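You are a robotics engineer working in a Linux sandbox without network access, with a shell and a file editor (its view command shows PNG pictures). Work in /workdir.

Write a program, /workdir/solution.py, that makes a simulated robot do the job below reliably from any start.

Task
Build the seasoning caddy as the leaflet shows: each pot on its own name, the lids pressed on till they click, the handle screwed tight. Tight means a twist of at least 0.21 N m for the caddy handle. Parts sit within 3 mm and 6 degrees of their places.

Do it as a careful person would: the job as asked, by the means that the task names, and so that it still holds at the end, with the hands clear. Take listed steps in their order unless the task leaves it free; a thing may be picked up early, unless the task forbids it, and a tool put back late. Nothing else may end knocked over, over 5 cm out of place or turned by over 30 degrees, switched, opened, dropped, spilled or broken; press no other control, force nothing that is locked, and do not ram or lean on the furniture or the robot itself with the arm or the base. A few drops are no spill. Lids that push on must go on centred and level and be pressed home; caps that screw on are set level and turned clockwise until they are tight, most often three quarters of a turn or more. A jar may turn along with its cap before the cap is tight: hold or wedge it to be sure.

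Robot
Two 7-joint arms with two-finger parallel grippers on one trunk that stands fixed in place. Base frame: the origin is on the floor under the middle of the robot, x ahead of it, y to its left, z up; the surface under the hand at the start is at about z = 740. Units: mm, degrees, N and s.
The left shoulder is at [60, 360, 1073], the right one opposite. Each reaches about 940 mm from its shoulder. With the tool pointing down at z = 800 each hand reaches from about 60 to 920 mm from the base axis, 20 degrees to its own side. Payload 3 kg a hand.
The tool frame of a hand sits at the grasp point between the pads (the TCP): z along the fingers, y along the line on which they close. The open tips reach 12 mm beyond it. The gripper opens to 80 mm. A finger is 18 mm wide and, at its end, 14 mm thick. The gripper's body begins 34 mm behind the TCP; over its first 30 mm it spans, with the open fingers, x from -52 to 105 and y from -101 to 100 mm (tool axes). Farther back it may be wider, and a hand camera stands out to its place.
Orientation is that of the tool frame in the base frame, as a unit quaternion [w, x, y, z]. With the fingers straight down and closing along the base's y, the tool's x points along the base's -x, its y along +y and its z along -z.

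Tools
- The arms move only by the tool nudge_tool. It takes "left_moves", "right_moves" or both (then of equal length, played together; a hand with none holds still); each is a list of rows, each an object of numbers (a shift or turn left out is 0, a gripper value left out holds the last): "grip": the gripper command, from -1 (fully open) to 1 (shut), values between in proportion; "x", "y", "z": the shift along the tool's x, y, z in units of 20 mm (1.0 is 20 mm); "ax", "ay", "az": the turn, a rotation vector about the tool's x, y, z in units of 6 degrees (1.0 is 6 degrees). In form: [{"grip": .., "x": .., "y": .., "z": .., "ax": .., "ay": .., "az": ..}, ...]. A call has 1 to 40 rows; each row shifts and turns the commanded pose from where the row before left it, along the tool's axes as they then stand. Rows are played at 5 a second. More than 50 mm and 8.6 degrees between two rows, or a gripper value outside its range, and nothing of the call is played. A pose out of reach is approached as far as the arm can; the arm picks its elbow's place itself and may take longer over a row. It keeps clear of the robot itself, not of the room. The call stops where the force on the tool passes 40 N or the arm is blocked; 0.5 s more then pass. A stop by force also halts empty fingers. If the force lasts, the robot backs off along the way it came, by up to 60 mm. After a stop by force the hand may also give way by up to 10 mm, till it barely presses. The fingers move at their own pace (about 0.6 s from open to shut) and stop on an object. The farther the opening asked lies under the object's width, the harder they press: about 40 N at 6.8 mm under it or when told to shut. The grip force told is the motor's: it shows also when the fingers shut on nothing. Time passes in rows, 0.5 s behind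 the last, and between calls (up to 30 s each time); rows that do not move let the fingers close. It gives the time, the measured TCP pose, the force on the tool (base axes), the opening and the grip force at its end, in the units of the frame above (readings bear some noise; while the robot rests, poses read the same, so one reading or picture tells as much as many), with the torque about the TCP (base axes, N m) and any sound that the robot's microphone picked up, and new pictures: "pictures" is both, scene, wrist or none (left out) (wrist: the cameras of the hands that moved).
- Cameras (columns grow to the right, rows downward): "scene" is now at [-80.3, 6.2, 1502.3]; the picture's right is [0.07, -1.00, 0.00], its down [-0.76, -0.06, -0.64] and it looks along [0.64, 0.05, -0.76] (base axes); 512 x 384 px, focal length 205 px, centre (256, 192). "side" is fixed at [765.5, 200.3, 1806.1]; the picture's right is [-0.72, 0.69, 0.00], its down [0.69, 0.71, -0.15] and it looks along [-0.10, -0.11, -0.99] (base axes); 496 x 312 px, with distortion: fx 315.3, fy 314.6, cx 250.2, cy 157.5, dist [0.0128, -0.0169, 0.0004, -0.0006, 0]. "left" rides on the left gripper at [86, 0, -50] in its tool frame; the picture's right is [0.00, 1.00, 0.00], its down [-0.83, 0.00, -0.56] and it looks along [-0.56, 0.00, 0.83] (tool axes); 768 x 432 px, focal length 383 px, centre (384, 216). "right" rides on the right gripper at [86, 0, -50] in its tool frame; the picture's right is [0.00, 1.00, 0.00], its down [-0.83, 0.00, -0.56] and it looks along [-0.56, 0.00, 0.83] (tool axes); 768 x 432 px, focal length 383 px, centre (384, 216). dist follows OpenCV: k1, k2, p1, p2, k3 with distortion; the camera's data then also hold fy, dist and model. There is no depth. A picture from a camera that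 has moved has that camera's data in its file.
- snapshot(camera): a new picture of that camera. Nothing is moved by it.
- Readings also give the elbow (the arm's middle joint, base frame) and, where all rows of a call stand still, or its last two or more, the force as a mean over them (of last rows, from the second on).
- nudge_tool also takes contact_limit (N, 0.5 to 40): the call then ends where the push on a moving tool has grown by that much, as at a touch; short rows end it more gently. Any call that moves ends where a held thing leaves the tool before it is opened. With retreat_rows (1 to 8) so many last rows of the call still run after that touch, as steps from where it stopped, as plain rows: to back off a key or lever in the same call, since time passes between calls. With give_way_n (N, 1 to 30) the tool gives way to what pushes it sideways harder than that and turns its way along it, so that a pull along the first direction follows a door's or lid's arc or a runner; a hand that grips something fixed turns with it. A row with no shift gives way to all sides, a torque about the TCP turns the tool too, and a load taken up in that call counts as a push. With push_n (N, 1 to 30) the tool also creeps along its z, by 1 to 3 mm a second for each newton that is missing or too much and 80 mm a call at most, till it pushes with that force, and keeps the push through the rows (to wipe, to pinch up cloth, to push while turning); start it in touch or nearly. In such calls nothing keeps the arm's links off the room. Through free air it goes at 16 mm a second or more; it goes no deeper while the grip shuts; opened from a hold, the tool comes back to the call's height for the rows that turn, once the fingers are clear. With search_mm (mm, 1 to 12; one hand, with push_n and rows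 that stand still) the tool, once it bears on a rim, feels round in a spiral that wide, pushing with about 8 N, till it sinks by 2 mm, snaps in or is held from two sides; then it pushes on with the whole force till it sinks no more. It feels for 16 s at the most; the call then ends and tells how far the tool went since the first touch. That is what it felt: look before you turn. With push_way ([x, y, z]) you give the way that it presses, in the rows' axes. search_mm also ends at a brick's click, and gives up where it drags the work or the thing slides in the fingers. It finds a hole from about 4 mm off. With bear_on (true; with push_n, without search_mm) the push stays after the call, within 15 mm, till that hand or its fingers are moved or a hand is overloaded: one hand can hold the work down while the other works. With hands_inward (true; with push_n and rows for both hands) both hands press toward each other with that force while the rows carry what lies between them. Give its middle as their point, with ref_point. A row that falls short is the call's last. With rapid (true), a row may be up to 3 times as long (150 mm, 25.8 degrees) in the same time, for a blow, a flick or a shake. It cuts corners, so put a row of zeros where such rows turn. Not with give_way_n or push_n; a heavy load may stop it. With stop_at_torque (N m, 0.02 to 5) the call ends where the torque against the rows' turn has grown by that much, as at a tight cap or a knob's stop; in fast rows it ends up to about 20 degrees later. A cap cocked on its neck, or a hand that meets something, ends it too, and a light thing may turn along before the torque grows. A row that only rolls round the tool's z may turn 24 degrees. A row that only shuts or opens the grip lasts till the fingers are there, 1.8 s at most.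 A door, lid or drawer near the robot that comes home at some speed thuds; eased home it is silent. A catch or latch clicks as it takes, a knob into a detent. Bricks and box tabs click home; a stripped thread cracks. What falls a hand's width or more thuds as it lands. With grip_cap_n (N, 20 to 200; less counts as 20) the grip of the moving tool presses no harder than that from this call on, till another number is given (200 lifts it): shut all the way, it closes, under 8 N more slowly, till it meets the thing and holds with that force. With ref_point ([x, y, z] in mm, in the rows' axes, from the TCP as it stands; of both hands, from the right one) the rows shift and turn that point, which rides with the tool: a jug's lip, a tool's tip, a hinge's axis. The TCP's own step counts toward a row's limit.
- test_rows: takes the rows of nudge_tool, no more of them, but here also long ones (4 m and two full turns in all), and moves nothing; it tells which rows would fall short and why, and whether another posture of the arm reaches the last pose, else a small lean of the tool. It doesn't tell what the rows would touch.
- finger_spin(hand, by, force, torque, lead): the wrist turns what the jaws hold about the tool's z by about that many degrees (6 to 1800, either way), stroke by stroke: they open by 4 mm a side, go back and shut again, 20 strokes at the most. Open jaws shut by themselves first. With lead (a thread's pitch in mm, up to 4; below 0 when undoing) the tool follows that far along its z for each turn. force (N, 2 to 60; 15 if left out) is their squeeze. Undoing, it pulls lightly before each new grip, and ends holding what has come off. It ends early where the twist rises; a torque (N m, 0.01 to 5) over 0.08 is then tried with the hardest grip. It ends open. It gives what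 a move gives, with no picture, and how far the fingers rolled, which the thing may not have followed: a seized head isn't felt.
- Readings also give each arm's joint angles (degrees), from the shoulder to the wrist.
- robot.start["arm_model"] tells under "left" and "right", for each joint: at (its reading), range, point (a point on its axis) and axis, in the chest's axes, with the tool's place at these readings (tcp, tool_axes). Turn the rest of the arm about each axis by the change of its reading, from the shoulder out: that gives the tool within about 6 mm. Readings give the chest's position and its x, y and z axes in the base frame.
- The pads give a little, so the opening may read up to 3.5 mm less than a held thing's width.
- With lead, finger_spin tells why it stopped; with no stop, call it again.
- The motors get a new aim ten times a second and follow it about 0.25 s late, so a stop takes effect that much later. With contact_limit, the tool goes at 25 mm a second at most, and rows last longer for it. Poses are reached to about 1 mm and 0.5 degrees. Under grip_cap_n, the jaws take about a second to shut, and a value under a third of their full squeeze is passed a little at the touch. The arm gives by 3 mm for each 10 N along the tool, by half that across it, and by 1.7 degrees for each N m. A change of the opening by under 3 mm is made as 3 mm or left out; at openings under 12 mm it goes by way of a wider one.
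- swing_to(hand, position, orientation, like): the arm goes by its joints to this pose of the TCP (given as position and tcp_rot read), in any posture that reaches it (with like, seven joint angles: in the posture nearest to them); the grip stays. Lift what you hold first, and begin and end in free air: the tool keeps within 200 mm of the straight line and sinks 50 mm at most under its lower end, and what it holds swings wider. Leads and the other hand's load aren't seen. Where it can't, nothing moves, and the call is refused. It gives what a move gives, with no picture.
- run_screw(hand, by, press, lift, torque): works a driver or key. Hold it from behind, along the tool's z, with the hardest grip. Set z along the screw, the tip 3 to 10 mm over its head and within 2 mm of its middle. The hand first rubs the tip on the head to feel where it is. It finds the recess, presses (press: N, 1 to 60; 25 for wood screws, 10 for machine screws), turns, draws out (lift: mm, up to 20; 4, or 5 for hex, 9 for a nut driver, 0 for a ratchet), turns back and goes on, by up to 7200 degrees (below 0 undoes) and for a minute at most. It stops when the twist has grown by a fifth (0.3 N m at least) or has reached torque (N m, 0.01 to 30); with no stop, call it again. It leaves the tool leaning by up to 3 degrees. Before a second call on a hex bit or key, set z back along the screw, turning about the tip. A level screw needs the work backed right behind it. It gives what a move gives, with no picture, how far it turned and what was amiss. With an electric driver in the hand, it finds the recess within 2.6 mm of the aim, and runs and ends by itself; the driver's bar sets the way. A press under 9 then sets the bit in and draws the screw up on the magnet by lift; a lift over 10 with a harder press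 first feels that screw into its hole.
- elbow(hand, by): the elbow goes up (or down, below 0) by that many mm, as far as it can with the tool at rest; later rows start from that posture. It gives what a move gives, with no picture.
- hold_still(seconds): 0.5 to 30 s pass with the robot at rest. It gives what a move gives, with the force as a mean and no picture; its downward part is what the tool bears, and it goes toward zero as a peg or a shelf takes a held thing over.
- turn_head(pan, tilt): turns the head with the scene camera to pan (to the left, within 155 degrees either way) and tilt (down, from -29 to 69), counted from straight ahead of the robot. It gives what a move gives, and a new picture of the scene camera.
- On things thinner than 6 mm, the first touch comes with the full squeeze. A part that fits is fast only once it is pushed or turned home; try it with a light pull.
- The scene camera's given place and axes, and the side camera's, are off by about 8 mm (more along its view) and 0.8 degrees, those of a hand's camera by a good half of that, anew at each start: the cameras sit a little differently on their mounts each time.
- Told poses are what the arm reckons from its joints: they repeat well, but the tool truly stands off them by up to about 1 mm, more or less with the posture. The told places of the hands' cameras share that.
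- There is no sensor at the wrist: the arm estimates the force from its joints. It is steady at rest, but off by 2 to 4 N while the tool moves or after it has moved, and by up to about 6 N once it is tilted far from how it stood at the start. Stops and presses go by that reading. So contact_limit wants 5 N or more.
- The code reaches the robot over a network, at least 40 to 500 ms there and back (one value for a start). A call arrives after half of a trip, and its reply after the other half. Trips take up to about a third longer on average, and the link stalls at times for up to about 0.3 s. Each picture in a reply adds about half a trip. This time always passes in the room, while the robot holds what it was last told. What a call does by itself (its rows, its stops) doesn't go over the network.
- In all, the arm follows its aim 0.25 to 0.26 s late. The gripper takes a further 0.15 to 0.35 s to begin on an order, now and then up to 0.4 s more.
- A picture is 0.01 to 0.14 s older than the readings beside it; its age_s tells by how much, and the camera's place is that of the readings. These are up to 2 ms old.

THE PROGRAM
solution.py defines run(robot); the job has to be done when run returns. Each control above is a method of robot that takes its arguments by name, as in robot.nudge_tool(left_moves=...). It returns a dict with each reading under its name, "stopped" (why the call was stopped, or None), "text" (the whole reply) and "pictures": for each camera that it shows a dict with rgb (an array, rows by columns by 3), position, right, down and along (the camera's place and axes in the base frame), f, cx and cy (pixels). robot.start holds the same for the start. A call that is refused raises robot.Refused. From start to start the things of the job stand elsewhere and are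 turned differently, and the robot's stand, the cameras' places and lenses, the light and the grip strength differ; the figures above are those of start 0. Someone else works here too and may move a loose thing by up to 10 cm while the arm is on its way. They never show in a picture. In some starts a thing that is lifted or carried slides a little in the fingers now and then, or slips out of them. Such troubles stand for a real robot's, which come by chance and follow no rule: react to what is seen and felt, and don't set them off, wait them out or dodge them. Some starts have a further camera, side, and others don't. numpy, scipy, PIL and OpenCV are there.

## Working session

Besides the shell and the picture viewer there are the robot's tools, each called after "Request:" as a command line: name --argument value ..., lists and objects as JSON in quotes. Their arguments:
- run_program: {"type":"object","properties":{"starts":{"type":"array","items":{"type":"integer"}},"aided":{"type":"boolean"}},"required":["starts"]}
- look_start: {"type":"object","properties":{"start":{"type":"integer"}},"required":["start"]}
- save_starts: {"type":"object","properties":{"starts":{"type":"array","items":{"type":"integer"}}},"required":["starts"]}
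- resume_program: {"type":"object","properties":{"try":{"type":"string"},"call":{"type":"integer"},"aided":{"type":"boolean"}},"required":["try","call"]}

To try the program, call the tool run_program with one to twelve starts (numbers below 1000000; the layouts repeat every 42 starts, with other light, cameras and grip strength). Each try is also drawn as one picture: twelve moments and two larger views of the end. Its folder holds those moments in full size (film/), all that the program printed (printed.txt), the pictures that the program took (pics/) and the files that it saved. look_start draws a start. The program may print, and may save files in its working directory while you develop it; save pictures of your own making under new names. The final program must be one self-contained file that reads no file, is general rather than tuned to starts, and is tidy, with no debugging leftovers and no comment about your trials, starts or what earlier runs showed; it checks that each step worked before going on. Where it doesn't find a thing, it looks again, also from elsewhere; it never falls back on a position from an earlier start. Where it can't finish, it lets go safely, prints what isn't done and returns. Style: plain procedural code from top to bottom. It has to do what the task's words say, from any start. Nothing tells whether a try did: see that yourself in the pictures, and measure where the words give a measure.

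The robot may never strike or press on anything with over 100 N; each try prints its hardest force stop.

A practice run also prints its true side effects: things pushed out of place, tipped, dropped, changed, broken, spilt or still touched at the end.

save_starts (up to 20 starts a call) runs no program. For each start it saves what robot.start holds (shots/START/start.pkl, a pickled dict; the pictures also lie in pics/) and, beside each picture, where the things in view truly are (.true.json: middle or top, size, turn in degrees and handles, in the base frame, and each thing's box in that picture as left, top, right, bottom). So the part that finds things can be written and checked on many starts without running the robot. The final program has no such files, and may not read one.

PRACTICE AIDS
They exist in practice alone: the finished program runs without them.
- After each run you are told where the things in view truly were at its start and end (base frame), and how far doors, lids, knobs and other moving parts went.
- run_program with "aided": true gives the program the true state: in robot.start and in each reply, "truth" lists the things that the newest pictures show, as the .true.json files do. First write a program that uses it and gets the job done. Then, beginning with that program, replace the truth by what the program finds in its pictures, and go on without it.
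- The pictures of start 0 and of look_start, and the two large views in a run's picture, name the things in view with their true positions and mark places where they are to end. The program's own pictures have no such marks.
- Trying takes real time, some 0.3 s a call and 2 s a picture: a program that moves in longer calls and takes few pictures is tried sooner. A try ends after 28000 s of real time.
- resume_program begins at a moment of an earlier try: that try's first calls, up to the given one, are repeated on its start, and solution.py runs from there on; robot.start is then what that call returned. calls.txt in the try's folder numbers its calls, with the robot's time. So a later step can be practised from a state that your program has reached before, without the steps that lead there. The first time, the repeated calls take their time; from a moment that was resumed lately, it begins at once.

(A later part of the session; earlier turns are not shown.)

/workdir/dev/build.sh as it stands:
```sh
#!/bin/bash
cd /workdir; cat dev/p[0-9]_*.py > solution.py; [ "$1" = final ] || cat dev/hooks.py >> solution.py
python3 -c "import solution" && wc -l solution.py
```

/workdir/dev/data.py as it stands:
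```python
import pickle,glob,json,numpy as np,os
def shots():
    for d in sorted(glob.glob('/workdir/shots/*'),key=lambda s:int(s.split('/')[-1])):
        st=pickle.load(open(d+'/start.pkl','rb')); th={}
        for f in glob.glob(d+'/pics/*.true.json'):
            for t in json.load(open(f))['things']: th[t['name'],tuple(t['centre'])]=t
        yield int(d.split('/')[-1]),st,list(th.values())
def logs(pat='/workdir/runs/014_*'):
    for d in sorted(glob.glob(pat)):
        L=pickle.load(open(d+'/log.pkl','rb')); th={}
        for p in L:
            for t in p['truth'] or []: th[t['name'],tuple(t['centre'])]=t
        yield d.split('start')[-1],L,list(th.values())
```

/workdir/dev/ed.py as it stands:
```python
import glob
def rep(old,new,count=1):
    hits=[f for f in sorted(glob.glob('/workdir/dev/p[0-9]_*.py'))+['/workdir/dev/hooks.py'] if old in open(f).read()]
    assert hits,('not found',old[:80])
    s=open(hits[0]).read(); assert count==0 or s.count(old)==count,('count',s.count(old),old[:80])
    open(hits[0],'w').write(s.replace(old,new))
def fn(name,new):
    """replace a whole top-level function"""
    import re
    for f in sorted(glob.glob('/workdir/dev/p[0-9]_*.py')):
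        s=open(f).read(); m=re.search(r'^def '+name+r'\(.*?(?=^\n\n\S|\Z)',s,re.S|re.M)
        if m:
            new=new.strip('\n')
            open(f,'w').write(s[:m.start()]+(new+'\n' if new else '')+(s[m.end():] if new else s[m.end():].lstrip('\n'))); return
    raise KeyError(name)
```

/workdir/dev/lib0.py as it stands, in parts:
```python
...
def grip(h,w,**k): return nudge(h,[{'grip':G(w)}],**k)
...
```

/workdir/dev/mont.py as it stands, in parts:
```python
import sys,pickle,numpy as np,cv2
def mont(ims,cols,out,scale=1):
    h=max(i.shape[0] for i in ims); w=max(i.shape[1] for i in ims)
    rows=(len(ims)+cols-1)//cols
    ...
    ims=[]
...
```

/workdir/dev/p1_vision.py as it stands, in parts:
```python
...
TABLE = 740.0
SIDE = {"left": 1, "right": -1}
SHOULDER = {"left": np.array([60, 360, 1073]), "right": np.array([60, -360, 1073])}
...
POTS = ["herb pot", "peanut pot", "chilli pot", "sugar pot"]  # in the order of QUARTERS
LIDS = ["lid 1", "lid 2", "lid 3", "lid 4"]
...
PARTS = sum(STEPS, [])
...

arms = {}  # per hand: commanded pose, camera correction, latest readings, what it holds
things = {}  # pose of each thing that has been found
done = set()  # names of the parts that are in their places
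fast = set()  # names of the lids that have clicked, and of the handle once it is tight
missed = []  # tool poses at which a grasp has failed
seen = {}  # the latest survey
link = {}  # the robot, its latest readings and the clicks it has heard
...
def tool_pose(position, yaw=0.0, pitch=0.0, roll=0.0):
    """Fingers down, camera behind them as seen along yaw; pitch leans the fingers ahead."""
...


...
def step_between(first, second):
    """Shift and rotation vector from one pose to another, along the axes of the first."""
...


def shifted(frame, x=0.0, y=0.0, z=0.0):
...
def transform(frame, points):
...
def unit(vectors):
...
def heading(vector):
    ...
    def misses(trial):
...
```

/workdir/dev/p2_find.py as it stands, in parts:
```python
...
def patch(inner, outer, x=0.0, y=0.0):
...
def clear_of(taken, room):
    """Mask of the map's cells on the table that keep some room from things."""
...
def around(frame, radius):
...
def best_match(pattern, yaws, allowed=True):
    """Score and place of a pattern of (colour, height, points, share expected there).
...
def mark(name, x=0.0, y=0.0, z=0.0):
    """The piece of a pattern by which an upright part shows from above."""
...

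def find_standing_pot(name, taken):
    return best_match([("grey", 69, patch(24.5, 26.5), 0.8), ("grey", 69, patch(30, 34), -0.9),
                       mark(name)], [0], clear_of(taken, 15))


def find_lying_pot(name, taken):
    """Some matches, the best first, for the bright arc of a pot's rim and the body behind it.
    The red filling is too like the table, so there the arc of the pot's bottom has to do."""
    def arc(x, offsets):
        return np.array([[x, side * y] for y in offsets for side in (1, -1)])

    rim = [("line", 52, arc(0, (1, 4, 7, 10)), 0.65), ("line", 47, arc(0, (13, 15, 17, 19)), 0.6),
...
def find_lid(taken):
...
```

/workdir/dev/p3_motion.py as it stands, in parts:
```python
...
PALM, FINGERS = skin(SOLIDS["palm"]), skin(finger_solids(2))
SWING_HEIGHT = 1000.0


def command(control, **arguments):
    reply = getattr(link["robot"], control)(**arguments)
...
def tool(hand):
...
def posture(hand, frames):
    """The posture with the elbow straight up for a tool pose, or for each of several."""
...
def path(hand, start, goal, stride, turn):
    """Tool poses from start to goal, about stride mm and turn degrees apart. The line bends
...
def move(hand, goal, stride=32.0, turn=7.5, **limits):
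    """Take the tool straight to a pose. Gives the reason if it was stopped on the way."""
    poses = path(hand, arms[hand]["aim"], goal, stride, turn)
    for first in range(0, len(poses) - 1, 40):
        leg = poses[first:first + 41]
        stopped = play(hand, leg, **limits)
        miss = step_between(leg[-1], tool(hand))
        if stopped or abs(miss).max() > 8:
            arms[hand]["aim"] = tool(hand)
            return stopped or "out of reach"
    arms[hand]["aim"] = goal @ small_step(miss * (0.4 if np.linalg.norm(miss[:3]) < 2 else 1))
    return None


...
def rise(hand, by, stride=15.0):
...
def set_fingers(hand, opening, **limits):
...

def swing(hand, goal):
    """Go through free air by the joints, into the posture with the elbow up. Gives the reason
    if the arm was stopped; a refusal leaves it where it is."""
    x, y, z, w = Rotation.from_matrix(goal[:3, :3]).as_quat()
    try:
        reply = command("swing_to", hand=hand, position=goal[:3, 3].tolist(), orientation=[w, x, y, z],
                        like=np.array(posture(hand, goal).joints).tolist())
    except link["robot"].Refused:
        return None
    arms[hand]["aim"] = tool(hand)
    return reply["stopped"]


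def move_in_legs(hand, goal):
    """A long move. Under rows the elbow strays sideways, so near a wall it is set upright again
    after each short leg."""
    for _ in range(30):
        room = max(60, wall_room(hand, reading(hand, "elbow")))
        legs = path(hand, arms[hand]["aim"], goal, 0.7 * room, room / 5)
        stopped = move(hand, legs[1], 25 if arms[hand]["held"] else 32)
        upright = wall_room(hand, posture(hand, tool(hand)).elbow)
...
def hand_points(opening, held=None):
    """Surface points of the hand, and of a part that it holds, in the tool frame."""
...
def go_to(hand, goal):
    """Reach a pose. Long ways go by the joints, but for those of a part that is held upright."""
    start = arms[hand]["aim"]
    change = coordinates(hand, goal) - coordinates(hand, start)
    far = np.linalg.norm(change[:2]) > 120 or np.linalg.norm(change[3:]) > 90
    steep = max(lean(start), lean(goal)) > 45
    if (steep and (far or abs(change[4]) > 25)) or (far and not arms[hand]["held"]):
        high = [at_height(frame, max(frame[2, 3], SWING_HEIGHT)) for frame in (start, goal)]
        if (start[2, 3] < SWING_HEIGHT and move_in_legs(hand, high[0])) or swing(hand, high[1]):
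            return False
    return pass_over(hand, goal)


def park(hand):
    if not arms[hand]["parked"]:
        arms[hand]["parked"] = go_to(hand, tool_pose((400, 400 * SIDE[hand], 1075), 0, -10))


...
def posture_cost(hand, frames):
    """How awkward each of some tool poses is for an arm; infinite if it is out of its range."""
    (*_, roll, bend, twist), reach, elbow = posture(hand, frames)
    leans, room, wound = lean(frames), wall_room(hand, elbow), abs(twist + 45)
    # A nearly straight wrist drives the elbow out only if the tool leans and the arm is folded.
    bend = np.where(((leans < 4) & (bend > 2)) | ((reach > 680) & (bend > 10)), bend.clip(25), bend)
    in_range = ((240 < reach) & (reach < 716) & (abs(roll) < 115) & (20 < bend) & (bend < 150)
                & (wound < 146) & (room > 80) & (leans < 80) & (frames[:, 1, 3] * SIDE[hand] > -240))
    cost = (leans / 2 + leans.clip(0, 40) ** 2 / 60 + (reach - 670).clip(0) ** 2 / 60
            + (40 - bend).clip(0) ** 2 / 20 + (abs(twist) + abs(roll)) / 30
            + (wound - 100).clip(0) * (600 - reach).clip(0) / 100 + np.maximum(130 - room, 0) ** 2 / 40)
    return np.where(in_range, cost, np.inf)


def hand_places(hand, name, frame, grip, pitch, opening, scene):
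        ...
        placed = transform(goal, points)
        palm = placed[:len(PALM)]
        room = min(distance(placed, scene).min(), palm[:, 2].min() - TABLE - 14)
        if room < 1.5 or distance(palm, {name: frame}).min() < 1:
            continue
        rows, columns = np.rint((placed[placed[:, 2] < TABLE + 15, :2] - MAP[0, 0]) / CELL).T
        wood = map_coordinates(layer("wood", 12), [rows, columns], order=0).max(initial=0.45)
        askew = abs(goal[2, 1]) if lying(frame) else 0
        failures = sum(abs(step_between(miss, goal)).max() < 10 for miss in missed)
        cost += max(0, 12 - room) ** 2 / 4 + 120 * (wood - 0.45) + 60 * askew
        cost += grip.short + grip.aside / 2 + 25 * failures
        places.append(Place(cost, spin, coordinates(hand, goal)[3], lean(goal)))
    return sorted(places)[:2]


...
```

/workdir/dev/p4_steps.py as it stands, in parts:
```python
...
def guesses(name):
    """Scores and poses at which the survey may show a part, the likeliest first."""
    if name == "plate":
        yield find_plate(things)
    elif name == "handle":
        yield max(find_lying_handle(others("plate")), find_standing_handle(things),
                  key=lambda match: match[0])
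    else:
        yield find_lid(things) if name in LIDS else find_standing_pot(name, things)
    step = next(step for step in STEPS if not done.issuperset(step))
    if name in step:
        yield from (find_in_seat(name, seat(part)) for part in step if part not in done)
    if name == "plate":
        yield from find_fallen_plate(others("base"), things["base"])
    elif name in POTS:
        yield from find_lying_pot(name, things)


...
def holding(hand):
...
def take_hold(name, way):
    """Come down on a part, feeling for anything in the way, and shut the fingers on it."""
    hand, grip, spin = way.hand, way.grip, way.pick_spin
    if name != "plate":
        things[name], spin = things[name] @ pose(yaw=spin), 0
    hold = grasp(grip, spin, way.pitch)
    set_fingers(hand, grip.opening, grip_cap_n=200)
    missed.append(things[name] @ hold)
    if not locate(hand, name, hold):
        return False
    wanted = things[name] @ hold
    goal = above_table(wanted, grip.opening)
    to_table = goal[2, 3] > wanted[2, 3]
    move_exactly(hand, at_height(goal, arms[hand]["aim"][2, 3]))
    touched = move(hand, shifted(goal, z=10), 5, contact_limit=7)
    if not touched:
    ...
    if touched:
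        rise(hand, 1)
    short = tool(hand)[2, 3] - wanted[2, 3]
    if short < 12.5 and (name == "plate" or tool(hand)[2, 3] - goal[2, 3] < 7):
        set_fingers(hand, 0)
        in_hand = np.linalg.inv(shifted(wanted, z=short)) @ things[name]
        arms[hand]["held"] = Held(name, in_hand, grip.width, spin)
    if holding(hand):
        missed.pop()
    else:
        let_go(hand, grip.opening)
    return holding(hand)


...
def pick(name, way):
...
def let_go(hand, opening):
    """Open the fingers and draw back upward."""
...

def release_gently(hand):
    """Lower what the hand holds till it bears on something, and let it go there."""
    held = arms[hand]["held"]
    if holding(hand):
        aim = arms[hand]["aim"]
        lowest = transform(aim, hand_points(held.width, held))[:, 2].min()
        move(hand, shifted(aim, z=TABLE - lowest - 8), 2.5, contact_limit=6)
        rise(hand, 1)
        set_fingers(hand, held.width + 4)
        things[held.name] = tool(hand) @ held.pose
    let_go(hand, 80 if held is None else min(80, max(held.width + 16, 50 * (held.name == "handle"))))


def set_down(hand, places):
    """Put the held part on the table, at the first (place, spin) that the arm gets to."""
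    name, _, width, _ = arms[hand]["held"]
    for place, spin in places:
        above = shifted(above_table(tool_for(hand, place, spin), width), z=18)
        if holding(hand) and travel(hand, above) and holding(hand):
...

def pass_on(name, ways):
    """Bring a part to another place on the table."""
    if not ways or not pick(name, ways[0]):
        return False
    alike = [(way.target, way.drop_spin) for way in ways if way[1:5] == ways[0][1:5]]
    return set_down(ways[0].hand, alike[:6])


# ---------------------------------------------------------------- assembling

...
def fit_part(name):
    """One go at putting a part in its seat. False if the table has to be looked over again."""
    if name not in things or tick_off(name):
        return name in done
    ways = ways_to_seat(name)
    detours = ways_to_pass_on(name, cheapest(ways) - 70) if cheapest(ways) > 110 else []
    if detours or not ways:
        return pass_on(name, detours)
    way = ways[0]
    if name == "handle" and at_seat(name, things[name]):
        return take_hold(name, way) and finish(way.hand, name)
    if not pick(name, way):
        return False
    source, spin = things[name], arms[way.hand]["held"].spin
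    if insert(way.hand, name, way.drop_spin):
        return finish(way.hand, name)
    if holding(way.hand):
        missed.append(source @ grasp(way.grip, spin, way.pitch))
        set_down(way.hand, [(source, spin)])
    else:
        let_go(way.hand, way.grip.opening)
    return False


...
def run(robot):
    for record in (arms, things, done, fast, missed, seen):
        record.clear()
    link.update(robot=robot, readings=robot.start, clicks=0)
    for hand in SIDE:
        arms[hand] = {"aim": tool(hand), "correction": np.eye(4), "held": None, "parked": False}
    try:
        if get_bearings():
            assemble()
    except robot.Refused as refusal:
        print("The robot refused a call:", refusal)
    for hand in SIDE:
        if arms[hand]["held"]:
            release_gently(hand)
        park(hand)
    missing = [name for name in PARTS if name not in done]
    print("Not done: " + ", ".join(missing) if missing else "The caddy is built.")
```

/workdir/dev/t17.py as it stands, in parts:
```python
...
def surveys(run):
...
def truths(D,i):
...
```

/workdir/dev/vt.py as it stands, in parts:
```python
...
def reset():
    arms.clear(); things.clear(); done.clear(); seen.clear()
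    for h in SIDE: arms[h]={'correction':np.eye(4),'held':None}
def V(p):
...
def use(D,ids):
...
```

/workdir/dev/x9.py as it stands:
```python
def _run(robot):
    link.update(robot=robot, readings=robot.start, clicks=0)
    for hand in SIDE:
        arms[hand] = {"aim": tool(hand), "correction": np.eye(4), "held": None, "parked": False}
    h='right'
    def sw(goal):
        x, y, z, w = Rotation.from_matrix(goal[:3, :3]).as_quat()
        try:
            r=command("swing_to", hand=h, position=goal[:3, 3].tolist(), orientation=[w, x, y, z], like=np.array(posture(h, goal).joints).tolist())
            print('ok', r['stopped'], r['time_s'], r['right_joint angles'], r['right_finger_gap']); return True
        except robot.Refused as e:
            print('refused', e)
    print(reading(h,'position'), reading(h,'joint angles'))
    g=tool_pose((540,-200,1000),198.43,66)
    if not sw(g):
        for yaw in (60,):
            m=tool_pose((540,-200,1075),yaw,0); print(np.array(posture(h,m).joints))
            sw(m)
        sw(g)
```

```bash
cd /workdir/dev; cat > e_a.py <<'E'
from ed import *
fn('find_standing_pot','''
def find_standing_pot(name, taken):
    """Some matches, the best first, for the bright ring of a pot's rim around its filling."""
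    pattern = [("line", 69, patch(24.5, 26.5), 0.5), ("line", 69, patch(12, 20), -0.8),
               ("line", 69, patch(31, 35), -0.8), mark(name)]
    room, matches = clear_of(taken, 15), []
    for _ in range(3):
        matches.append(best_match(pattern, [0], room))
        room &= ~around(matches[-1][1], 25)
    return matches
''')
rep('''    else:
        yield find_lid(things) if name in LIDS else find_standing_pot(name, things)
''','''    else:
        yield from [find_lid(things)] if name in LIDS else find_standing_pot(name, things)
''')
fn('swing','''
def swing(hand, goal):
    """Go through free air by the joints, into the posture with the elbow up. Gives the reason
    if the arm was stopped or found no way."""
    x, y, z, w = Rotation.from_matrix(goal[:3, :3]).as_quat()
    try:
        reply = command("swing_to", hand=hand, position=goal[:3, 3].tolist(), orientation=[w, x, y, z],
                        like=np.array(posture(hand, goal).joints).tolist())
    except link["robot"].Refused:
        return NO_WAY
    arms[hand]["aim"] = tool(hand)
    return reply["stopped"]


def unwind(hand, toward):
    """Swing to a pose with the fingers down in which all joints are far from their ends."""
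    line = unit(toward[:2, 3] - SHOULDER[hand][:2])
    x, y = SHOULDER[hand][:2] + 500 * line
    return swing(hand, tool_pose((x, y, PARK[2]), heading(line) - 45 * SIDE[hand]))
''')
rep('return stopped or "out of reach"','return stopped or NO_WAY')
rep('''SWING_HEIGHT = 1000.0
''','''SWING_HEIGHT = 1000.0
PARK = np.array([400.0, 400, 1075])  # where the left hand waits, and mirrored the right one
NO_WAY = "no way"
''')
rep('''        if (start[2, 3] < SWING_HEIGHT and move_in_legs(hand, high[0])) or swing(hand, high[1]):
            return False
''','''        if start[2, 3] < SWING_HEIGHT and move_in_legs(hand, high[0]):
            return False
        stopped = swing(hand, high[1])
        if stopped == NO_WAY:
            stopped = unwind(hand, goal) or swing(hand, high[1])
        if stopped and (steep or stopped != NO_WAY):
            return False
''')
rep('tool_pose((400, 400 * SIDE[hand], 1075), 0, -10)','tool_pose(PARK * (1, SIDE[hand], 1), 0, -10)')
rep('''    in_range = ((240 < reach) & (reach < 716) & (abs(roll) < 115) & (20 < bend) & (bend < 150)
                & (wound < 146) & (room > 80) & (leans < 80) & (frames[:, 1, 3] * SIDE[hand] > -240))
''','''    tips_and_wrists = np.array([frames[:, :2, 3] - back * frames[:, :2, 2] for back in (0, 207)])
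    from_parked = np.linalg.norm(tips_and_wrists - PARK[:2] * (1, -SIDE[hand]), axis=2).min(0)
    in_range = ((240 < reach) & (reach < 716) & (abs(roll) < 115) & (20 < bend) & (bend < 150)
                & (wound < 146) & (room > 80) & (leans < 80) & (from_parked > 240)
                & (frames[:, 1, 3] * SIDE[hand] > -240))
''')
rep('''        failures = sum(abs(step_between(miss, goal)).max() < 10 for miss in missed)
''','''        misses = np.array([abs(step_between(miss, goal)) for miss in arms[hand]["missed"]]).reshape(-1, 6)
''')
rep('''        cost += grip.short + grip.aside / 2 + 25 * failures
''','''        cost += 15 * ((misses.max(1) < 10).sum() + (misses[:, :3].max(1) < 25).sum())
        cost += grip.short + grip.aside / 2
''')
rep('''missed = []  # tool poses at which a grasp has failed
''','')
rep('arms = {}  # per hand: commanded pose, camera correction, latest readings, what it holds','arms = {}  # per hand: commanded pose, camera correction, what it holds, grasps that failed')
rep('    missed.append(things[name] @ hold)','    arms[hand]["missed"].append(things[name] @ hold)')
rep('        missed.pop()','        arms[hand]["missed"].pop()')
rep('        missed.append(source @','        arms[way.hand]["missed"].append(source @')
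rep('(arms, things, done, fast, missed, seen)','(arms, things, done, fast, seen)')
rep('''"held": None, "parked": False}''','''"held": None, "parked": False,
                      "missed": []}''')
fn('release_gently','''
def release_gently(hand):
    """Lower what the hand holds till it bears on something, and let it go there."""
    def touch_down():
        aim = arms[hand]["aim"]
        lowest = transform(aim, hand_points(held.width, held))[:, 2].min()
        return move(hand, shifted(aim, z=TABLE - lowest - 8), 2.5, contact_limit=6)

    held = arms[hand]["held"]
    if holding(hand):
        if touch_down() == NO_WAY:
            unwind(hand, things[held.name])
            touch_down()
        rise(hand, 1)
        set_fingers(hand, held.width + 4)
        things[held.name] = tool(hand) @ held.pose
    let_go(hand, 80 if held is None else min(80, max(held.width + 16, 50 * (held.name == "handle"))))
''')
fn('pass_on','''
def pass_on(name, ways):
    """Bring a part to another place on the table, or else back to where it was."""
    if not ways or not pick(name, ways[0]):
        return False
    hand = ways[0].hand
    alike = [(way.target, way.drop_spin) for way in ways if way[1:5] == ways[0][1:5]]
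    return set_down(hand, alike[:5] + [(things[name], arms[hand]["held"].spin)])
''')
E
python3 e_a.py; sed -i "s/arms\[h\]={'correction':np.eye(4),'held':None}/arms[h]={'correction':np.eye(4),'held':None,'missed':[]}/" vt.py; ./build.sh
cat > t19.py <<'E'
# offline: find_parts on recorded surveys against truth
exec(open('t17.py').read().split("if __name__")[0])
runs=[r for r in sorted(os.listdir('../runs')) if os.path.exists(f'../runs/{r}/dbg.pkl') and r>=sys.argv[1] and r<sys.argv[2]]
for run in runs:
    D,S=surveys(run); last=None
    for i in S:
        nxt=D['views'][min(i+8 if i else i+16,len(D['views'])-1)]; T=truths(D,i)
        key=sorted((k,tuple(np.round(np.array(t['centre'])/10))) for k,t in T.items() if k.endswith('pot'))
        if key==last: continue
        last=key; reset(); use(D,range(i,i+8)); done.update(D['views'][i]['done'])
        things.update({k:v for k,v in nxt['things'].items() if k not in PARTS or k in done or k=='plate'})
        out=[]
        for n in POTS:
            t=[t for k,t in T.items() if k.startswith(n.split()[0]) or n.split()[0] in k and k.endswith('pot')]
            if n in done or not t or t[0]['tilt']>20 or t[0]['centre'][2]>778: continue
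            m=find_standing_pot(n,things); e=[np.linalg.norm(f[:2,3]-t[0]['centre'][:2]) for s,f in m]
            k=int(np.argmin(e)); 
            out.append(f"{n[:3]}{m[k][0]:.2f}/{max(s for j,(s,f) in enumerate(m) if j!=k):.2f}"+('' if e[k]<6 else f'!!MISS{e[k]:.0f}')+('' if k==0 else f' RANK{k}'))
        if out: print(run,i,*out,flush=True)
E
(python3 t19.py 028 035 > o1.txt 2>&1 &  python3 t19.py 035 038 > o2.txt 2>&1; wait); cat o1.txt o2.txt
```

```text
1586 solution.py
028_start0 0 her0.97/0.52 pea1.09/0.52 chi1.01/0.48 sug1.11/0.74
028_start0 22 her0.98/0.49 pea1.07/0.50 chi0.96/0.45 sug1.11/0.79
028_start15 0 her1.10/0.55 pea1.03/0.50 chi0.86/0.45 sug1.10/0.86
028_start15 22 her1.09/0.54 pea1.00/0.55 chi0.86/0.44 sug1.10/0.85
028_start15 42 her1.11/0.48 pea1.00/0.50
028_start20 0 her1.04/0.56 pea1.06/0.54 chi0.92/0.45 sug1.06/0.80
028_start20 29 chi0.93/0.47 sug1.08/0.88
028_start20 39 chi0.81/0.46
028_start9 0 her0.99/0.52 pea1.04/0.52 chi1.00/0.47 sug1.06/0.88
028_start9 25 her1.05/0.52 pea1.02/0.50 chi0.99/0.48
030_start13 0 her0.98/0.53 pea1.06/0.54 chi1.07/0.51 sug1.10/0.73
030_start13 52 pea1.00/0.55
030_start5 0 her1.03/0.51 pea1.10/0.50 chi0.94/0.47 sug1.11/0.81
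030_start5 22 her1.03/0.52 pea1.09/0.50 sug1.11/0.88
030_start5 32 pea1.04/0.51 sug1.11/0.88
030_start5 42 pea1.10/0.49 sug1.11/0.80
030_start5 62 pea1.02/0.53
031_start44 0 her1.05/0.49 pea1.02/0.51 chi0.89/0.47 sug1.11/0.85
031_start57 0 her1.10/0.54 pea1.03/0.48 chi0.85/0.44 sug1.11/0.78
031_start57 24 her1.09/0.52 pea1.00/0.51 chi0.83/0.44
031_start62 0 her1.05/0.49 pea1.05/0.51 chi0.88/0.46 sug1.10/0.85
031_start65 0 her1.05/0.52 pea0.99/0.52 chi0.99/0.47 sug1.07/0.87
031_start71 0 her0.99/0.50 pea1.09/0.52 chi0.99/0.43 sug1.11/0.72
031_start71 27 her1.04/0.50 pea1.09/0.54 chi1.00/0.48
031_start75 0 her1.06/0.53 pea1.07/0.49 chi0.87/0.45 sug1.10/0.90
033_start20 0 her1.04/0.55 pea1.06/0.53 chi0.90/0.45 sug1.06/0.83
033_start36 0 her1.08/0.53 pea1.01/0.50 chi0.99/0.48 sug1.11/0.80
034_start20 0 her1.04/0.54 pea1.06/0.55 chi0.91/0.46 sug1.06/0.84
034_start36 0 her1.08/0.54 pea1.00/0.50 chi0.99/0.48 sug1.10/0.81
035_start23 0 her1.04/0.51 pea0.98/0.52 chi0.98/0.51 sug1.11/0.79
035_start36 0 her1.08/0.53 pea1.02/0.51 chi0.99/0.48 sug1.10/0.79
035_start36 57 her0.80/0.46 pea1.00/0.49 chi0.85/0.47 sug1.10/0.84
036_start20 0 her1.04/0.54 pea1.06/0.54 chi0.91/0.46 sug1.07/0.79
036_start23 0 her1.05/0.51 pea0.98/0.53 chi1.01/0.45 sug1.11/0.79
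037_start117 0 her1.05/0.52 pea1.06/0.49 chi0.81/0.44 sug1.11/0.80
037_start117 28 her1.00/0.52 pea1.09/0.49 chi0.81/0.47 sug1.10/0.86
037_start55 0 her0.99/0.51 pea1.06/0.52 chi1.07/0.49 sug1.11/0.77
037_start55 21 her0.94/0.53 pea1.05/0.50 chi1.05/0.47 sug1.11/0.81
037_start55 57 chi1.05/0.47
037_start63 0 her0.97/0.52 pea1.04/0.52 chi1.00/0.48 sug1.03/0.86
037_start63 28 chi0.95/0.49 sug1.01/0.88
037_start63 56 sug1.00/0.89
037_start70 0 her1.08/0.52 pea0.96/0.48 chi0.95/0.45 sug1.03/0.74
037_start70 33 her1.04/0.53 pea0.96/0.48 sug1.03/0.74
037_start70 66 sug1.03/0.74
037_start72 0 her1.04/0.50 pea0.94/0.52 chi0.97/0.45 sug1.07/0.89
037_start72 56 sug1.04/0.87
037_start86 0 her1.06/0.50 pea1.03/0.50 chi0.90/0.46 sug1.11/0.79
```

```bash
cd /workdir; dev/build.sh
```

```text
1586 solution.py
```

Request:
run_program --starts '[55,70,72,63,60,48,83,61]' --aided true

```text
start 55: the program ran to its end; ended at 1072 s after 626 calls; force stops 0; side effects: none; picture: runs/039_start55/film.png
truly, at the start (base frame, mm): caddy base middle [678.0, -2.0, 766.0], turned 162.0 degrees; caddy well plate middle [541.0, -220.0, 755.0], turned 9.0 degrees; chilli seasoning pot middle [380.0, 180.0, 775.0], turned -169.0 degrees; sugar seasoning pot middle [743.0, 204.0, 775.0], turned 128.0 degrees; peanut seasoning pot middle [525.0, 216.0, 775.0], turned -94.0 degrees; herb seasoning pot middle [792.0, 354.0, 775.0], turned 113.0 degrees; seasoning pot lid middle [481.0, 115.0, 754.0], turned 140.0 degrees; seasoning pot lid middle [637.0, 352.0, 754.0], turned 144.0 degrees; seasoning pot lid middle [931.0, -324.0, 754.0], turned 163.0 degrees; seasoning pot lid middle [770.0, -342.0, 754.0], turned 4.0 degrees; caddy handle middle [528.0, -444.0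, 754.0], turned 167.0 degrees; wooden plate rest middle [514.0, -245.0, 747.0], turned -84.0 degrees; wooden peg stand middle [620.0, -405.0, 751.0], turned -90.0 degrees
truly, at the end (base frame, mm): caddy base middle [678.0, -2.0, 766.0], turned 162.0 degrees; caddy well plate middle [678.0, -2.0, 777.0], turned -18.0 degrees; chilli seasoning pot middle [732.0, 25.0, 782.0], turned -167.0 degrees; sugar seasoning pot middle [653.0, 51.0, 782.0], turned 111.0 degrees; peanut seasoning pot middle [706.0, -54.0, 782.0], turned -139.0 degrees; herb seasoning pot middle [625.0, -27.0, 782.0], turned 138.0 degrees; seasoning pot lid middle [706.0, -54.0, 824.0], turned 120.0 degrees; seasoning pot lid middle [653.0, 51.0, 824.0], turned 121.0 degrees; seasoning pot lid middle [625.0, -27.0, 824.0], turned 101.0 degrees; seasoning pot lid middle [732.0, 25.0, 824.0], turned 32.0 degrees; caddy handle middle [678.0, -2.0, 837.0], turned -115.0 degrees; wooden plate rest middle [514.0, -245.0, 747.0], turned -84.0 degrees; wooden peg stand middle [620.0, -405.0, 751.0], turned -90.0 degrees
The caddy is built.
cpu 99 views 88 time 1072.0 done 10 elbow 290 surveys 4 252 slip sugar pot [745. 204. 891.] 519 slip lid 4 [639. 352. 874.] twist 0.35 top 896.69

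start 70: the program ran to its end; ended at 1023 s after 619 calls; force stops 0; side effects: none; picture: runs/039_start70/film.png
truly, at the start (base frame, mm): caddy base middle [729.0, 59.0, 766.0], turned 96.0 degrees; caddy well plate middle [469.0, -145.0, 741.0], turned 70.0 degrees; chilli seasoning pot middle [618.0, 232.0, 775.0], turned 155.0 degrees; sugar seasoning pot middle [834.0, -124.0, 775.0], turned -176.0 degrees; peanut seasoning pot middle [771.0, 230.0, 775.0], turned -49.0 degrees; herb seasoning pot middle [477.0, 51.0, 775.0], turned -122.0 degrees; seasoning pot lid middle [568.0, 51.0, 754.0], turned -34.0 degrees; seasoning pot lid middle [546.0, 343.0, 754.0], turned -170.0 degrees; seasoning pot lid middle [939.0, -318.0, 754.0], turned -74.0 degrees; seasoning pot lid middle [812.0, -261.0, 754.0], turned 139.0 degrees; caddy handle middle [594.0, -431.0, 754.0], turned -88.0 degrees; wooden plate rest middle [680.0, -220.0, 747.0], turned -90.0 degrees; wooden peg stand middle [637.0, -386.0, 751.0], turned -114.0 degrees
truly, at the end (base frame, mm): caddy base middle [728.0, 60.0, 766.0], turned 96.0 degrees; caddy well plate middle [728.0, 60.0, 777.0], turned 96.0 degrees; chilli seasoning pot middle [773.0, 22.0, 782.0], turned 142.0 degrees; sugar seasoning pot middle [764.0, 106.0, 782.0], turned 172.0 degrees; peanut seasoning pot middle [691.0, 13.0, 782.0], turned -53.0 degrees; herb seasoning pot middle [682.0, 96.0, 782.0], turned 155.0 degrees; seasoning pot lid middle [773.0, 22.0, 824.0], turned -28.0 degrees; seasoning pot lid middle [764.0, 106.0, 824.0], turned 172.0 degrees; seasoning pot lid middle [682.0, 96.0, 824.0], turned -139.0 degrees; seasoning pot lid middle [691.0, 13.0, 824.0], turned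 163.0 degrees; caddy handle middle [728.0, 60.0, 837.0], turned 57.0 degrees; wooden peg stand middle [637.0, -386.0, 751.0], turned -114.0 degrees
The caddy is built.
cpu 100 views 79 time 1022.9 done 10 elbow 219 surveys 3 twist 0.29 top 896.17

start 72: the program ran to its end; ended at 1186 s after 646 calls; force stops 0; side effects: none; picture: runs/039_start72/film.png
truly, at the start (base frame, mm): caddy base middle [748.0, -36.0, 766.0], turned 85.0 degrees; caddy well plate middle [763.0, -270.0, 755.0], turned -86.0 degrees; chilli seasoning pot middle [643.0, 318.0, 775.0], turned 26.0 degrees; sugar seasoning pot middle [892.0, -9.0, 775.0], turned -64.0 degrees; peanut seasoning pot middle [840.0, 182.0, 775.0], turned -15.0 degrees; herb seasoning pot middle [738.0, 356.0, 775.0], turned 131.0 degrees; seasoning pot lid middle [519.0, 84.0, 754.0], turned -103.0 degrees; seasoning pot lid middle [849.0, 388.0, 754.0], turned 137.0 degrees; seasoning pot lid middle [580.0, -121.0, 754.0], turned -71.0 degrees; seasoning pot lid middle [553.0, -300.0, 754.0], turned 71.0 degrees; caddy handle middle [759.0, -491.0, 754.0], turned -75.0 degrees; wooden peg stand middle [720.0, -405.0, 751.0], turned -90.0 degrees; wooden plate rest middle [763.0, -270.0, 747.0], turned -86.0 degrees
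truly, at the end (base frame, mm): caddy base middle [750.0, -37.0, 766.0], turned 85.0 degrees; caddy well plate middle [751.0, -37.0, 777.0], turned -95.0 degrees; chilli seasoning pot middle [789.0, -83.0, 782.0], turned 25.0 degrees; sugar seasoning pot middle [796.0, 2.0, 782.0], turned 16.0 degrees; peanut seasoning pot middle [706.0, -74.0, 782.0], turned 24.0 degrees; herb seasoning pot middle [712.0, 9.0, 782.0], turned 103.0 degrees; seasoning pot lid middle [789.0, -83.0, 824.0], turned -126.0 degrees; seasoning pot lid middle [796.0, 2.0, 824.0], turned 109.0 degrees; seasoning pot lid middle [712.0, 9.0, 824.0], turned -57.0 degrees; seasoning pot lid middle [706.0, -74.0, 824.0], turned 89.0 degrees; caddy handle middle [750.0, -37.0, 837.0], turned -97.0 degrees
The caddy is built.
cpu 97 views 75 time 1185.7 done 10 elbow 249 surveys 2 twist 0.27 top 896.49

start 63: the program did not end by itself; ended at 191 s after 88 calls; force stops 0; side effects: none; picture: runs/039_start63/film.png
truly, at the start (base frame, mm): caddy base middle [668.0, 122.0, 766.0], turned -90.0 degrees; caddy well plate middle [425.0, -10.0, 741.0], turned 61.0 degrees; chilli seasoning pot middle [720.0, 341.0, 775.0], turned 104.0 degrees; sugar seasoning pot middle [801.0, 202.0, 775.0], turned 96.0 degrees; peanut seasoning pot middle [545.0, 407.0, 775.0], turned 161.0 degrees; herb seasoning pot middle [759.0, 441.0, 775.0], turned -4.0 degrees; seasoning pot lid middle [463.0, 162.0, 754.0], turned -109.0 degrees; seasoning pot lid middle [592.0, 283.0, 754.0], turned -66.0 degrees; seasoning pot lid middle [876.0, -152.0, 754.0], turned 4.0 degrees; seasoning pot lid middle [734.0, -307.0, 754.0], turned 119.0 degrees; caddy handle middle [796.0, -54.0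, 754.0], turned 4.0 degrees; wooden peg stand middle [620.0, -255.0, 751.0], turned -90.0 degrees; wooden plate rest middle [630.0, -120.0, 747.0], turned -90.0 degrees
truly, at the end (base frame, mm): caddy base middle [668.0, 122.0, 766.0], turned -90.0 degrees; caddy well plate middle [356.0, -3.0, 741.0], turned 61.0 degrees; chilli seasoning pot middle [720.0, 341.0, 775.0], turned 104.0 degrees; sugar seasoning pot middle [801.0, 202.0, 775.0], turned 96.0 degrees; peanut seasoning pot middle [545.0, 407.0, 775.0], turned 161.0 degrees; herb seasoning pot middle [759.0, 441.0, 775.0], turned -4.0 degrees; seasoning pot lid middle [463.0, 162.0, 754.0], turned -109.0 degrees; seasoning pot lid middle [592.0, 283.0, 754.0], turned -66.0 degrees; seasoning pot lid middle [876.0, -152.0, 754.0], turned 4.0 degrees; seasoning pot lid middle [734.0, -307.0, 754.0], turned 119.0 degrees; caddy handle middle [796.0, -54.0, 754.0], turned 4.0 degrees; wooden plate rest middle [630.0, -120.0, 747.0], turned -90.0 degrees; wooden peg stand middle [620.0, -255.0, 751.0], turned -90.0 degrees

start 60: the program ran to its end; ended at 828 s after 542 calls; force stops 0; side effects: none; picture: runs/039_start60/film.png
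truly, at the start (base frame, mm): caddy base middle [552.0, -33.0, 766.0], turned -85.0 degrees; caddy well plate middle [823.0, -379.0, 741.0], turned 93.0 degrees; chilli seasoning pot middle [936.0, 320.0, 775.0], turned 154.0 degrees; sugar seasoning pot middle [523.0, 214.0, 775.0], turned -132.0 degrees; peanut seasoning pot middle [748.0, 221.0, 775.0], turned 16.0 degrees; herb seasoning pot middle [637.0, 156.0, 775.0], turned 115.0 degrees; seasoning pot lid middle [457.0, 305.0, 754.0], turned -94.0 degrees; seasoning pot lid middle [709.0, 316.0, 754.0], turned -121.0 degrees; seasoning pot lid middle [765.0, 49.0, 754.0], turned 28.0 degrees; seasoning pot lid middle [814.0, -235.0, 754.0], turned 157.0 degrees; caddy handle middle [490.0, -203.0, 754.0], turned -173.0 degrees; wooden plate rest middle [630.0, -220.0, 747.0], turned -90.0 degrees; wooden peg stand middle [620.0, -355.0, 751.0], turned -90.0 degrees
truly, at the end (base frame, mm): caddy base middle [554.0, -36.0, 766.0], turned -85.0 degrees; caddy well plate middle [554.0, -36.0, 777.0], turned -175.0 degrees; chilli seasoning pot middle [509.0, 1.0, 782.0], turned 57.0 degrees; sugar seasoning pot middle [516.0, -82.0, 782.0], turned -128.0 degrees; peanut seasoning pot middle [593.0, 10.0, 782.0], turned -51.0 degrees; herb seasoning pot middle [600.0, -75.0, 782.0], turned 96.0 degrees; seasoning pot lid middle [509.0, 1.0, 824.0], turned -124.0 degrees; seasoning pot lid middle [600.0, -75.0, 824.0], turned -156.0 degrees; seasoning pot lid middle [516.0, -82.0, 824.0], turned 8.0 degrees; seasoning pot lid middle [593.0, 10.0, 824.0], turned -177.0 degrees; caddy handle middle [490.0, -203.0, 754.0], turned -173.0 degrees; wooden peg stand middle [620.0, -355.0, 751.0], turned -90.0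 degrees; wooden plate rest middle [630.0, -220.0, 747.0], turned -90.0 degrees
Not done: lid 3, handle
cpu 130 views 127 time 827.8 done 8 elbow 235 surveys 10

start 48: the program ran to its end; ended at 950 s after 582 calls; force stops 0; side effects: none; picture: runs/039_start48/film.png
truly, at the start (base frame, mm): caddy base middle [741.0, -34.0, 766.0], turned 83.0 degrees; caddy well plate middle [680.0, -270.0, 755.0], turned -90.0 degrees; chilli seasoning pot middle [690.0, 131.0, 775.0], turned 119.0 degrees; sugar seasoning pot middle [758.0, 240.0, 775.0], turned -84.0 degrees; peanut seasoning pot middle [551.0, 82.0, 775.0], turned 14.0 degrees; herb seasoning pot middle [833.0, 361.0, 775.0], turned 88.0 degrees; seasoning pot lid middle [592.0, 220.0, 754.0], turned 99.0 degrees; seasoning pot lid middle [559.0, -5.0, 754.0], turned 93.0 degrees; seasoning pot lid middle [581.0, -115.0, 754.0], turned -160.0 degrees; seasoning pot lid middle [923.0, -314.0, 754.0], turned 173.0 degrees; caddy handle middle [798.0, -418.0, 754.0], turned 28.0 degrees; wooden plate rest middle [680.0, -270.0, 747.0], turned -90.0 degrees; wooden peg stand middle [670.0, -405.0, 751.0], turned -90.0 degrees
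truly, at the end (base frame, mm): caddy base middle [741.0, -34.0, 766.0], turned 83.0 degrees; caddy well plate middle [741.0, -34.0, 777.0], turned -97.0 degrees; chilli seasoning pot middle [777.0, -80.0, 782.0], turned 133.0 degrees; sugar seasoning pot middle [789.0, 3.0, 782.0], turned -40.0 degrees; peanut seasoning pot middle [695.0, -70.0, 782.0], turned 13.0 degrees; herb seasoning pot middle [705.0, 12.0, 782.0], turned 130.0 degrees; seasoning pot lid middle [789.0, 3.0, 824.0], turned 78.0 degrees; seasoning pot lid middle [777.0, -80.0, 824.0], turned 79.0 degrees; seasoning pot lid middle [705.0, 12.0, 824.0], turned -162.0 degrees; seasoning pot lid middle [695.0, -70.0, 824.0], turned -90.0 degrees; caddy handle middle [741.0, -34.0, 837.0], turned 66.0 degrees; wooden peg stand middle [670.0, -405.0, 751.0], turned -90.0 degrees
The caddy is built.
cpu 110 views 79 time 949.7 done 10 elbow 248 surveys 3 twist 0.34 top 896.27

start 83: the program ran to its end; ended at 1046 s after 670 calls; force stops 0; side effects: none; picture: runs/039_start83/film.png
truly, at the start (base frame, mm): caddy base middle [712.0, 11.0, 766.0], turned 92.0 degrees; caddy well plate middle [465.0, -224.0, 741.0], turned 100.0 degrees; chilli seasoning pot middle [550.0, 232.0, 775.0], turned 15.0 degrees; sugar seasoning pot middle [919.0, 304.0, 775.0], turned 13.0 degrees; peanut seasoning pot middle [572.0, 122.0, 775.0], turned -7.0 degrees; herb seasoning pot middle [684.0, 371.0, 775.0], turned 82.0 degrees; seasoning pot lid middle [695.0, 271.0, 754.0], turned 21.0 degrees; seasoning pot lid middle [768.0, 178.0, 754.0], turned -38.0 degrees; seasoning pot lid middle [782.0, -192.0, 754.0], turned 32.0 degrees; seasoning pot lid middle [501.0, -78.0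, 754.0], turned 168.0 degrees; caddy handle middle [683.0, -456.0, 754.0], turned -35.0 degrees; wooden plate rest middle [630.0, -220.0, 747.0], turned -90.0 degrees; wooden peg stand middle [659.0, -382.0, 751.0], turned -88.0 degrees
truly, at the end (base frame, mm): caddy base middle [710.0, 14.0, 766.0], turned 92.0 degrees; caddy well plate middle [710.0, 13.0, 777.0], turned 92.0 degrees; chilli seasoning pot middle [755.0, -27.0, 782.0], turned 23.0 degrees; sugar seasoning pot middle [751.0, 58.0, 782.0], turned -36.0 degrees; peanut seasoning pot middle [670.0, -30.0, 782.0], turned -22.0 degrees; herb seasoning pot middle [668.0, 53.0, 782.0], turned 40.0 degrees; seasoning pot lid middle [670.0, -30.0, 824.0], turned -4.0 degrees; seasoning pot lid middle [751.0, 58.0, 824.0], turned -18.0 degrees; seasoning pot lid middle [755.0, -27.0, 824.0], turned 45.0 degrees; seasoning pot lid middle [668.0, 53.0, 824.0], turned 157.0 degrees; caddy handle middle [710.0, 14.0, 837.0], turned -108.0 degrees; wooden peg stand middle [658.0, -382.0, 751.0], turned -88.0 degrees; wooden plate rest middle [632.0, -219.0, 747.0], turned -89.0 degrees
The caddy is built.
cpu 116 views 105 time 1045.9 done 10 elbow 235 surveys 6 540 slip lid 1 [571. -22. 896.] 540 thud twist 0.37 top 896.08

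start 61: the program did not end by itself; ended at 645 s after 397 calls; force stops 0; side effects: none; picture: runs/039_start61/film.png
truly, at the start (base frame, mm): caddy base middle [664.0, 91.0, 766.0], turned -89.0 degrees; caddy well plate middle [558.0, -111.0, 741.0], turned -83.0 degrees; chilli seasoning pot middle [875.0, 363.0, 775.0], turned 69.0 degrees; sugar seasoning pot middle [633.0, 262.0, 775.0], turned -64.0 degrees; peanut seasoning pot middle [489.0, 130.0, 775.0], turned 145.0 degrees; herb seasoning pot middle [752.0, 317.0, 775.0], turned -96.0 degrees; seasoning pot lid middle [804.0, 109.0, 754.0], turned -59.0 degrees; seasoning pot lid middle [492.0, 306.0, 754.0], turned -46.0 degrees; seasoning pot lid middle [492.0, 35.0, 754.0], turned -60.0 degrees; seasoning pot lid middle [754.0, -284.0, 754.0], turned -150.0 degrees; caddy handle middle [821.0, -208.0, 754.0], turned -78.0 degrees; wooden plate rest middle [744.0, -113.0, 747.0], turned -94.0 degrees; wooden peg stand middle [620.0, -305.0, 751.0], turned -90.0 degrees
truly, at the end (base frame, mm): caddy base middle [665.0, 91.0, 766.0], turned -89.0 degrees; caddy well plate middle [665.0, 92.0, 777.0], turned 1.0 degrees; chilli seasoning pot middle [623.0, 133.0, 782.0], turned -43.0 degrees; sugar seasoning pot middle [625.0, 48.0, 782.0], turned -68.0 degrees; peanut seasoning pot middle [706.0, 135.0, 782.0], turned 94.0 degrees; herb seasoning pot middle [709.0, 51.0, 782.0], turned -118.0 degrees; seasoning pot lid middle [623.0, 133.0, 824.0], turned -89.0 degrees; seasoning pot lid middle [706.0, 135.0, 824.0], turned -59.0 degrees; seasoning pot lid middle [625.0, 48.0, 824.0], turned -66.0 degrees; seasoning pot lid middle [709.0, 51.0, 824.0], turned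 -123.0 degrees; caddy handle middle [821.0, -208.0, 754.0], turned -78.0 degrees
```

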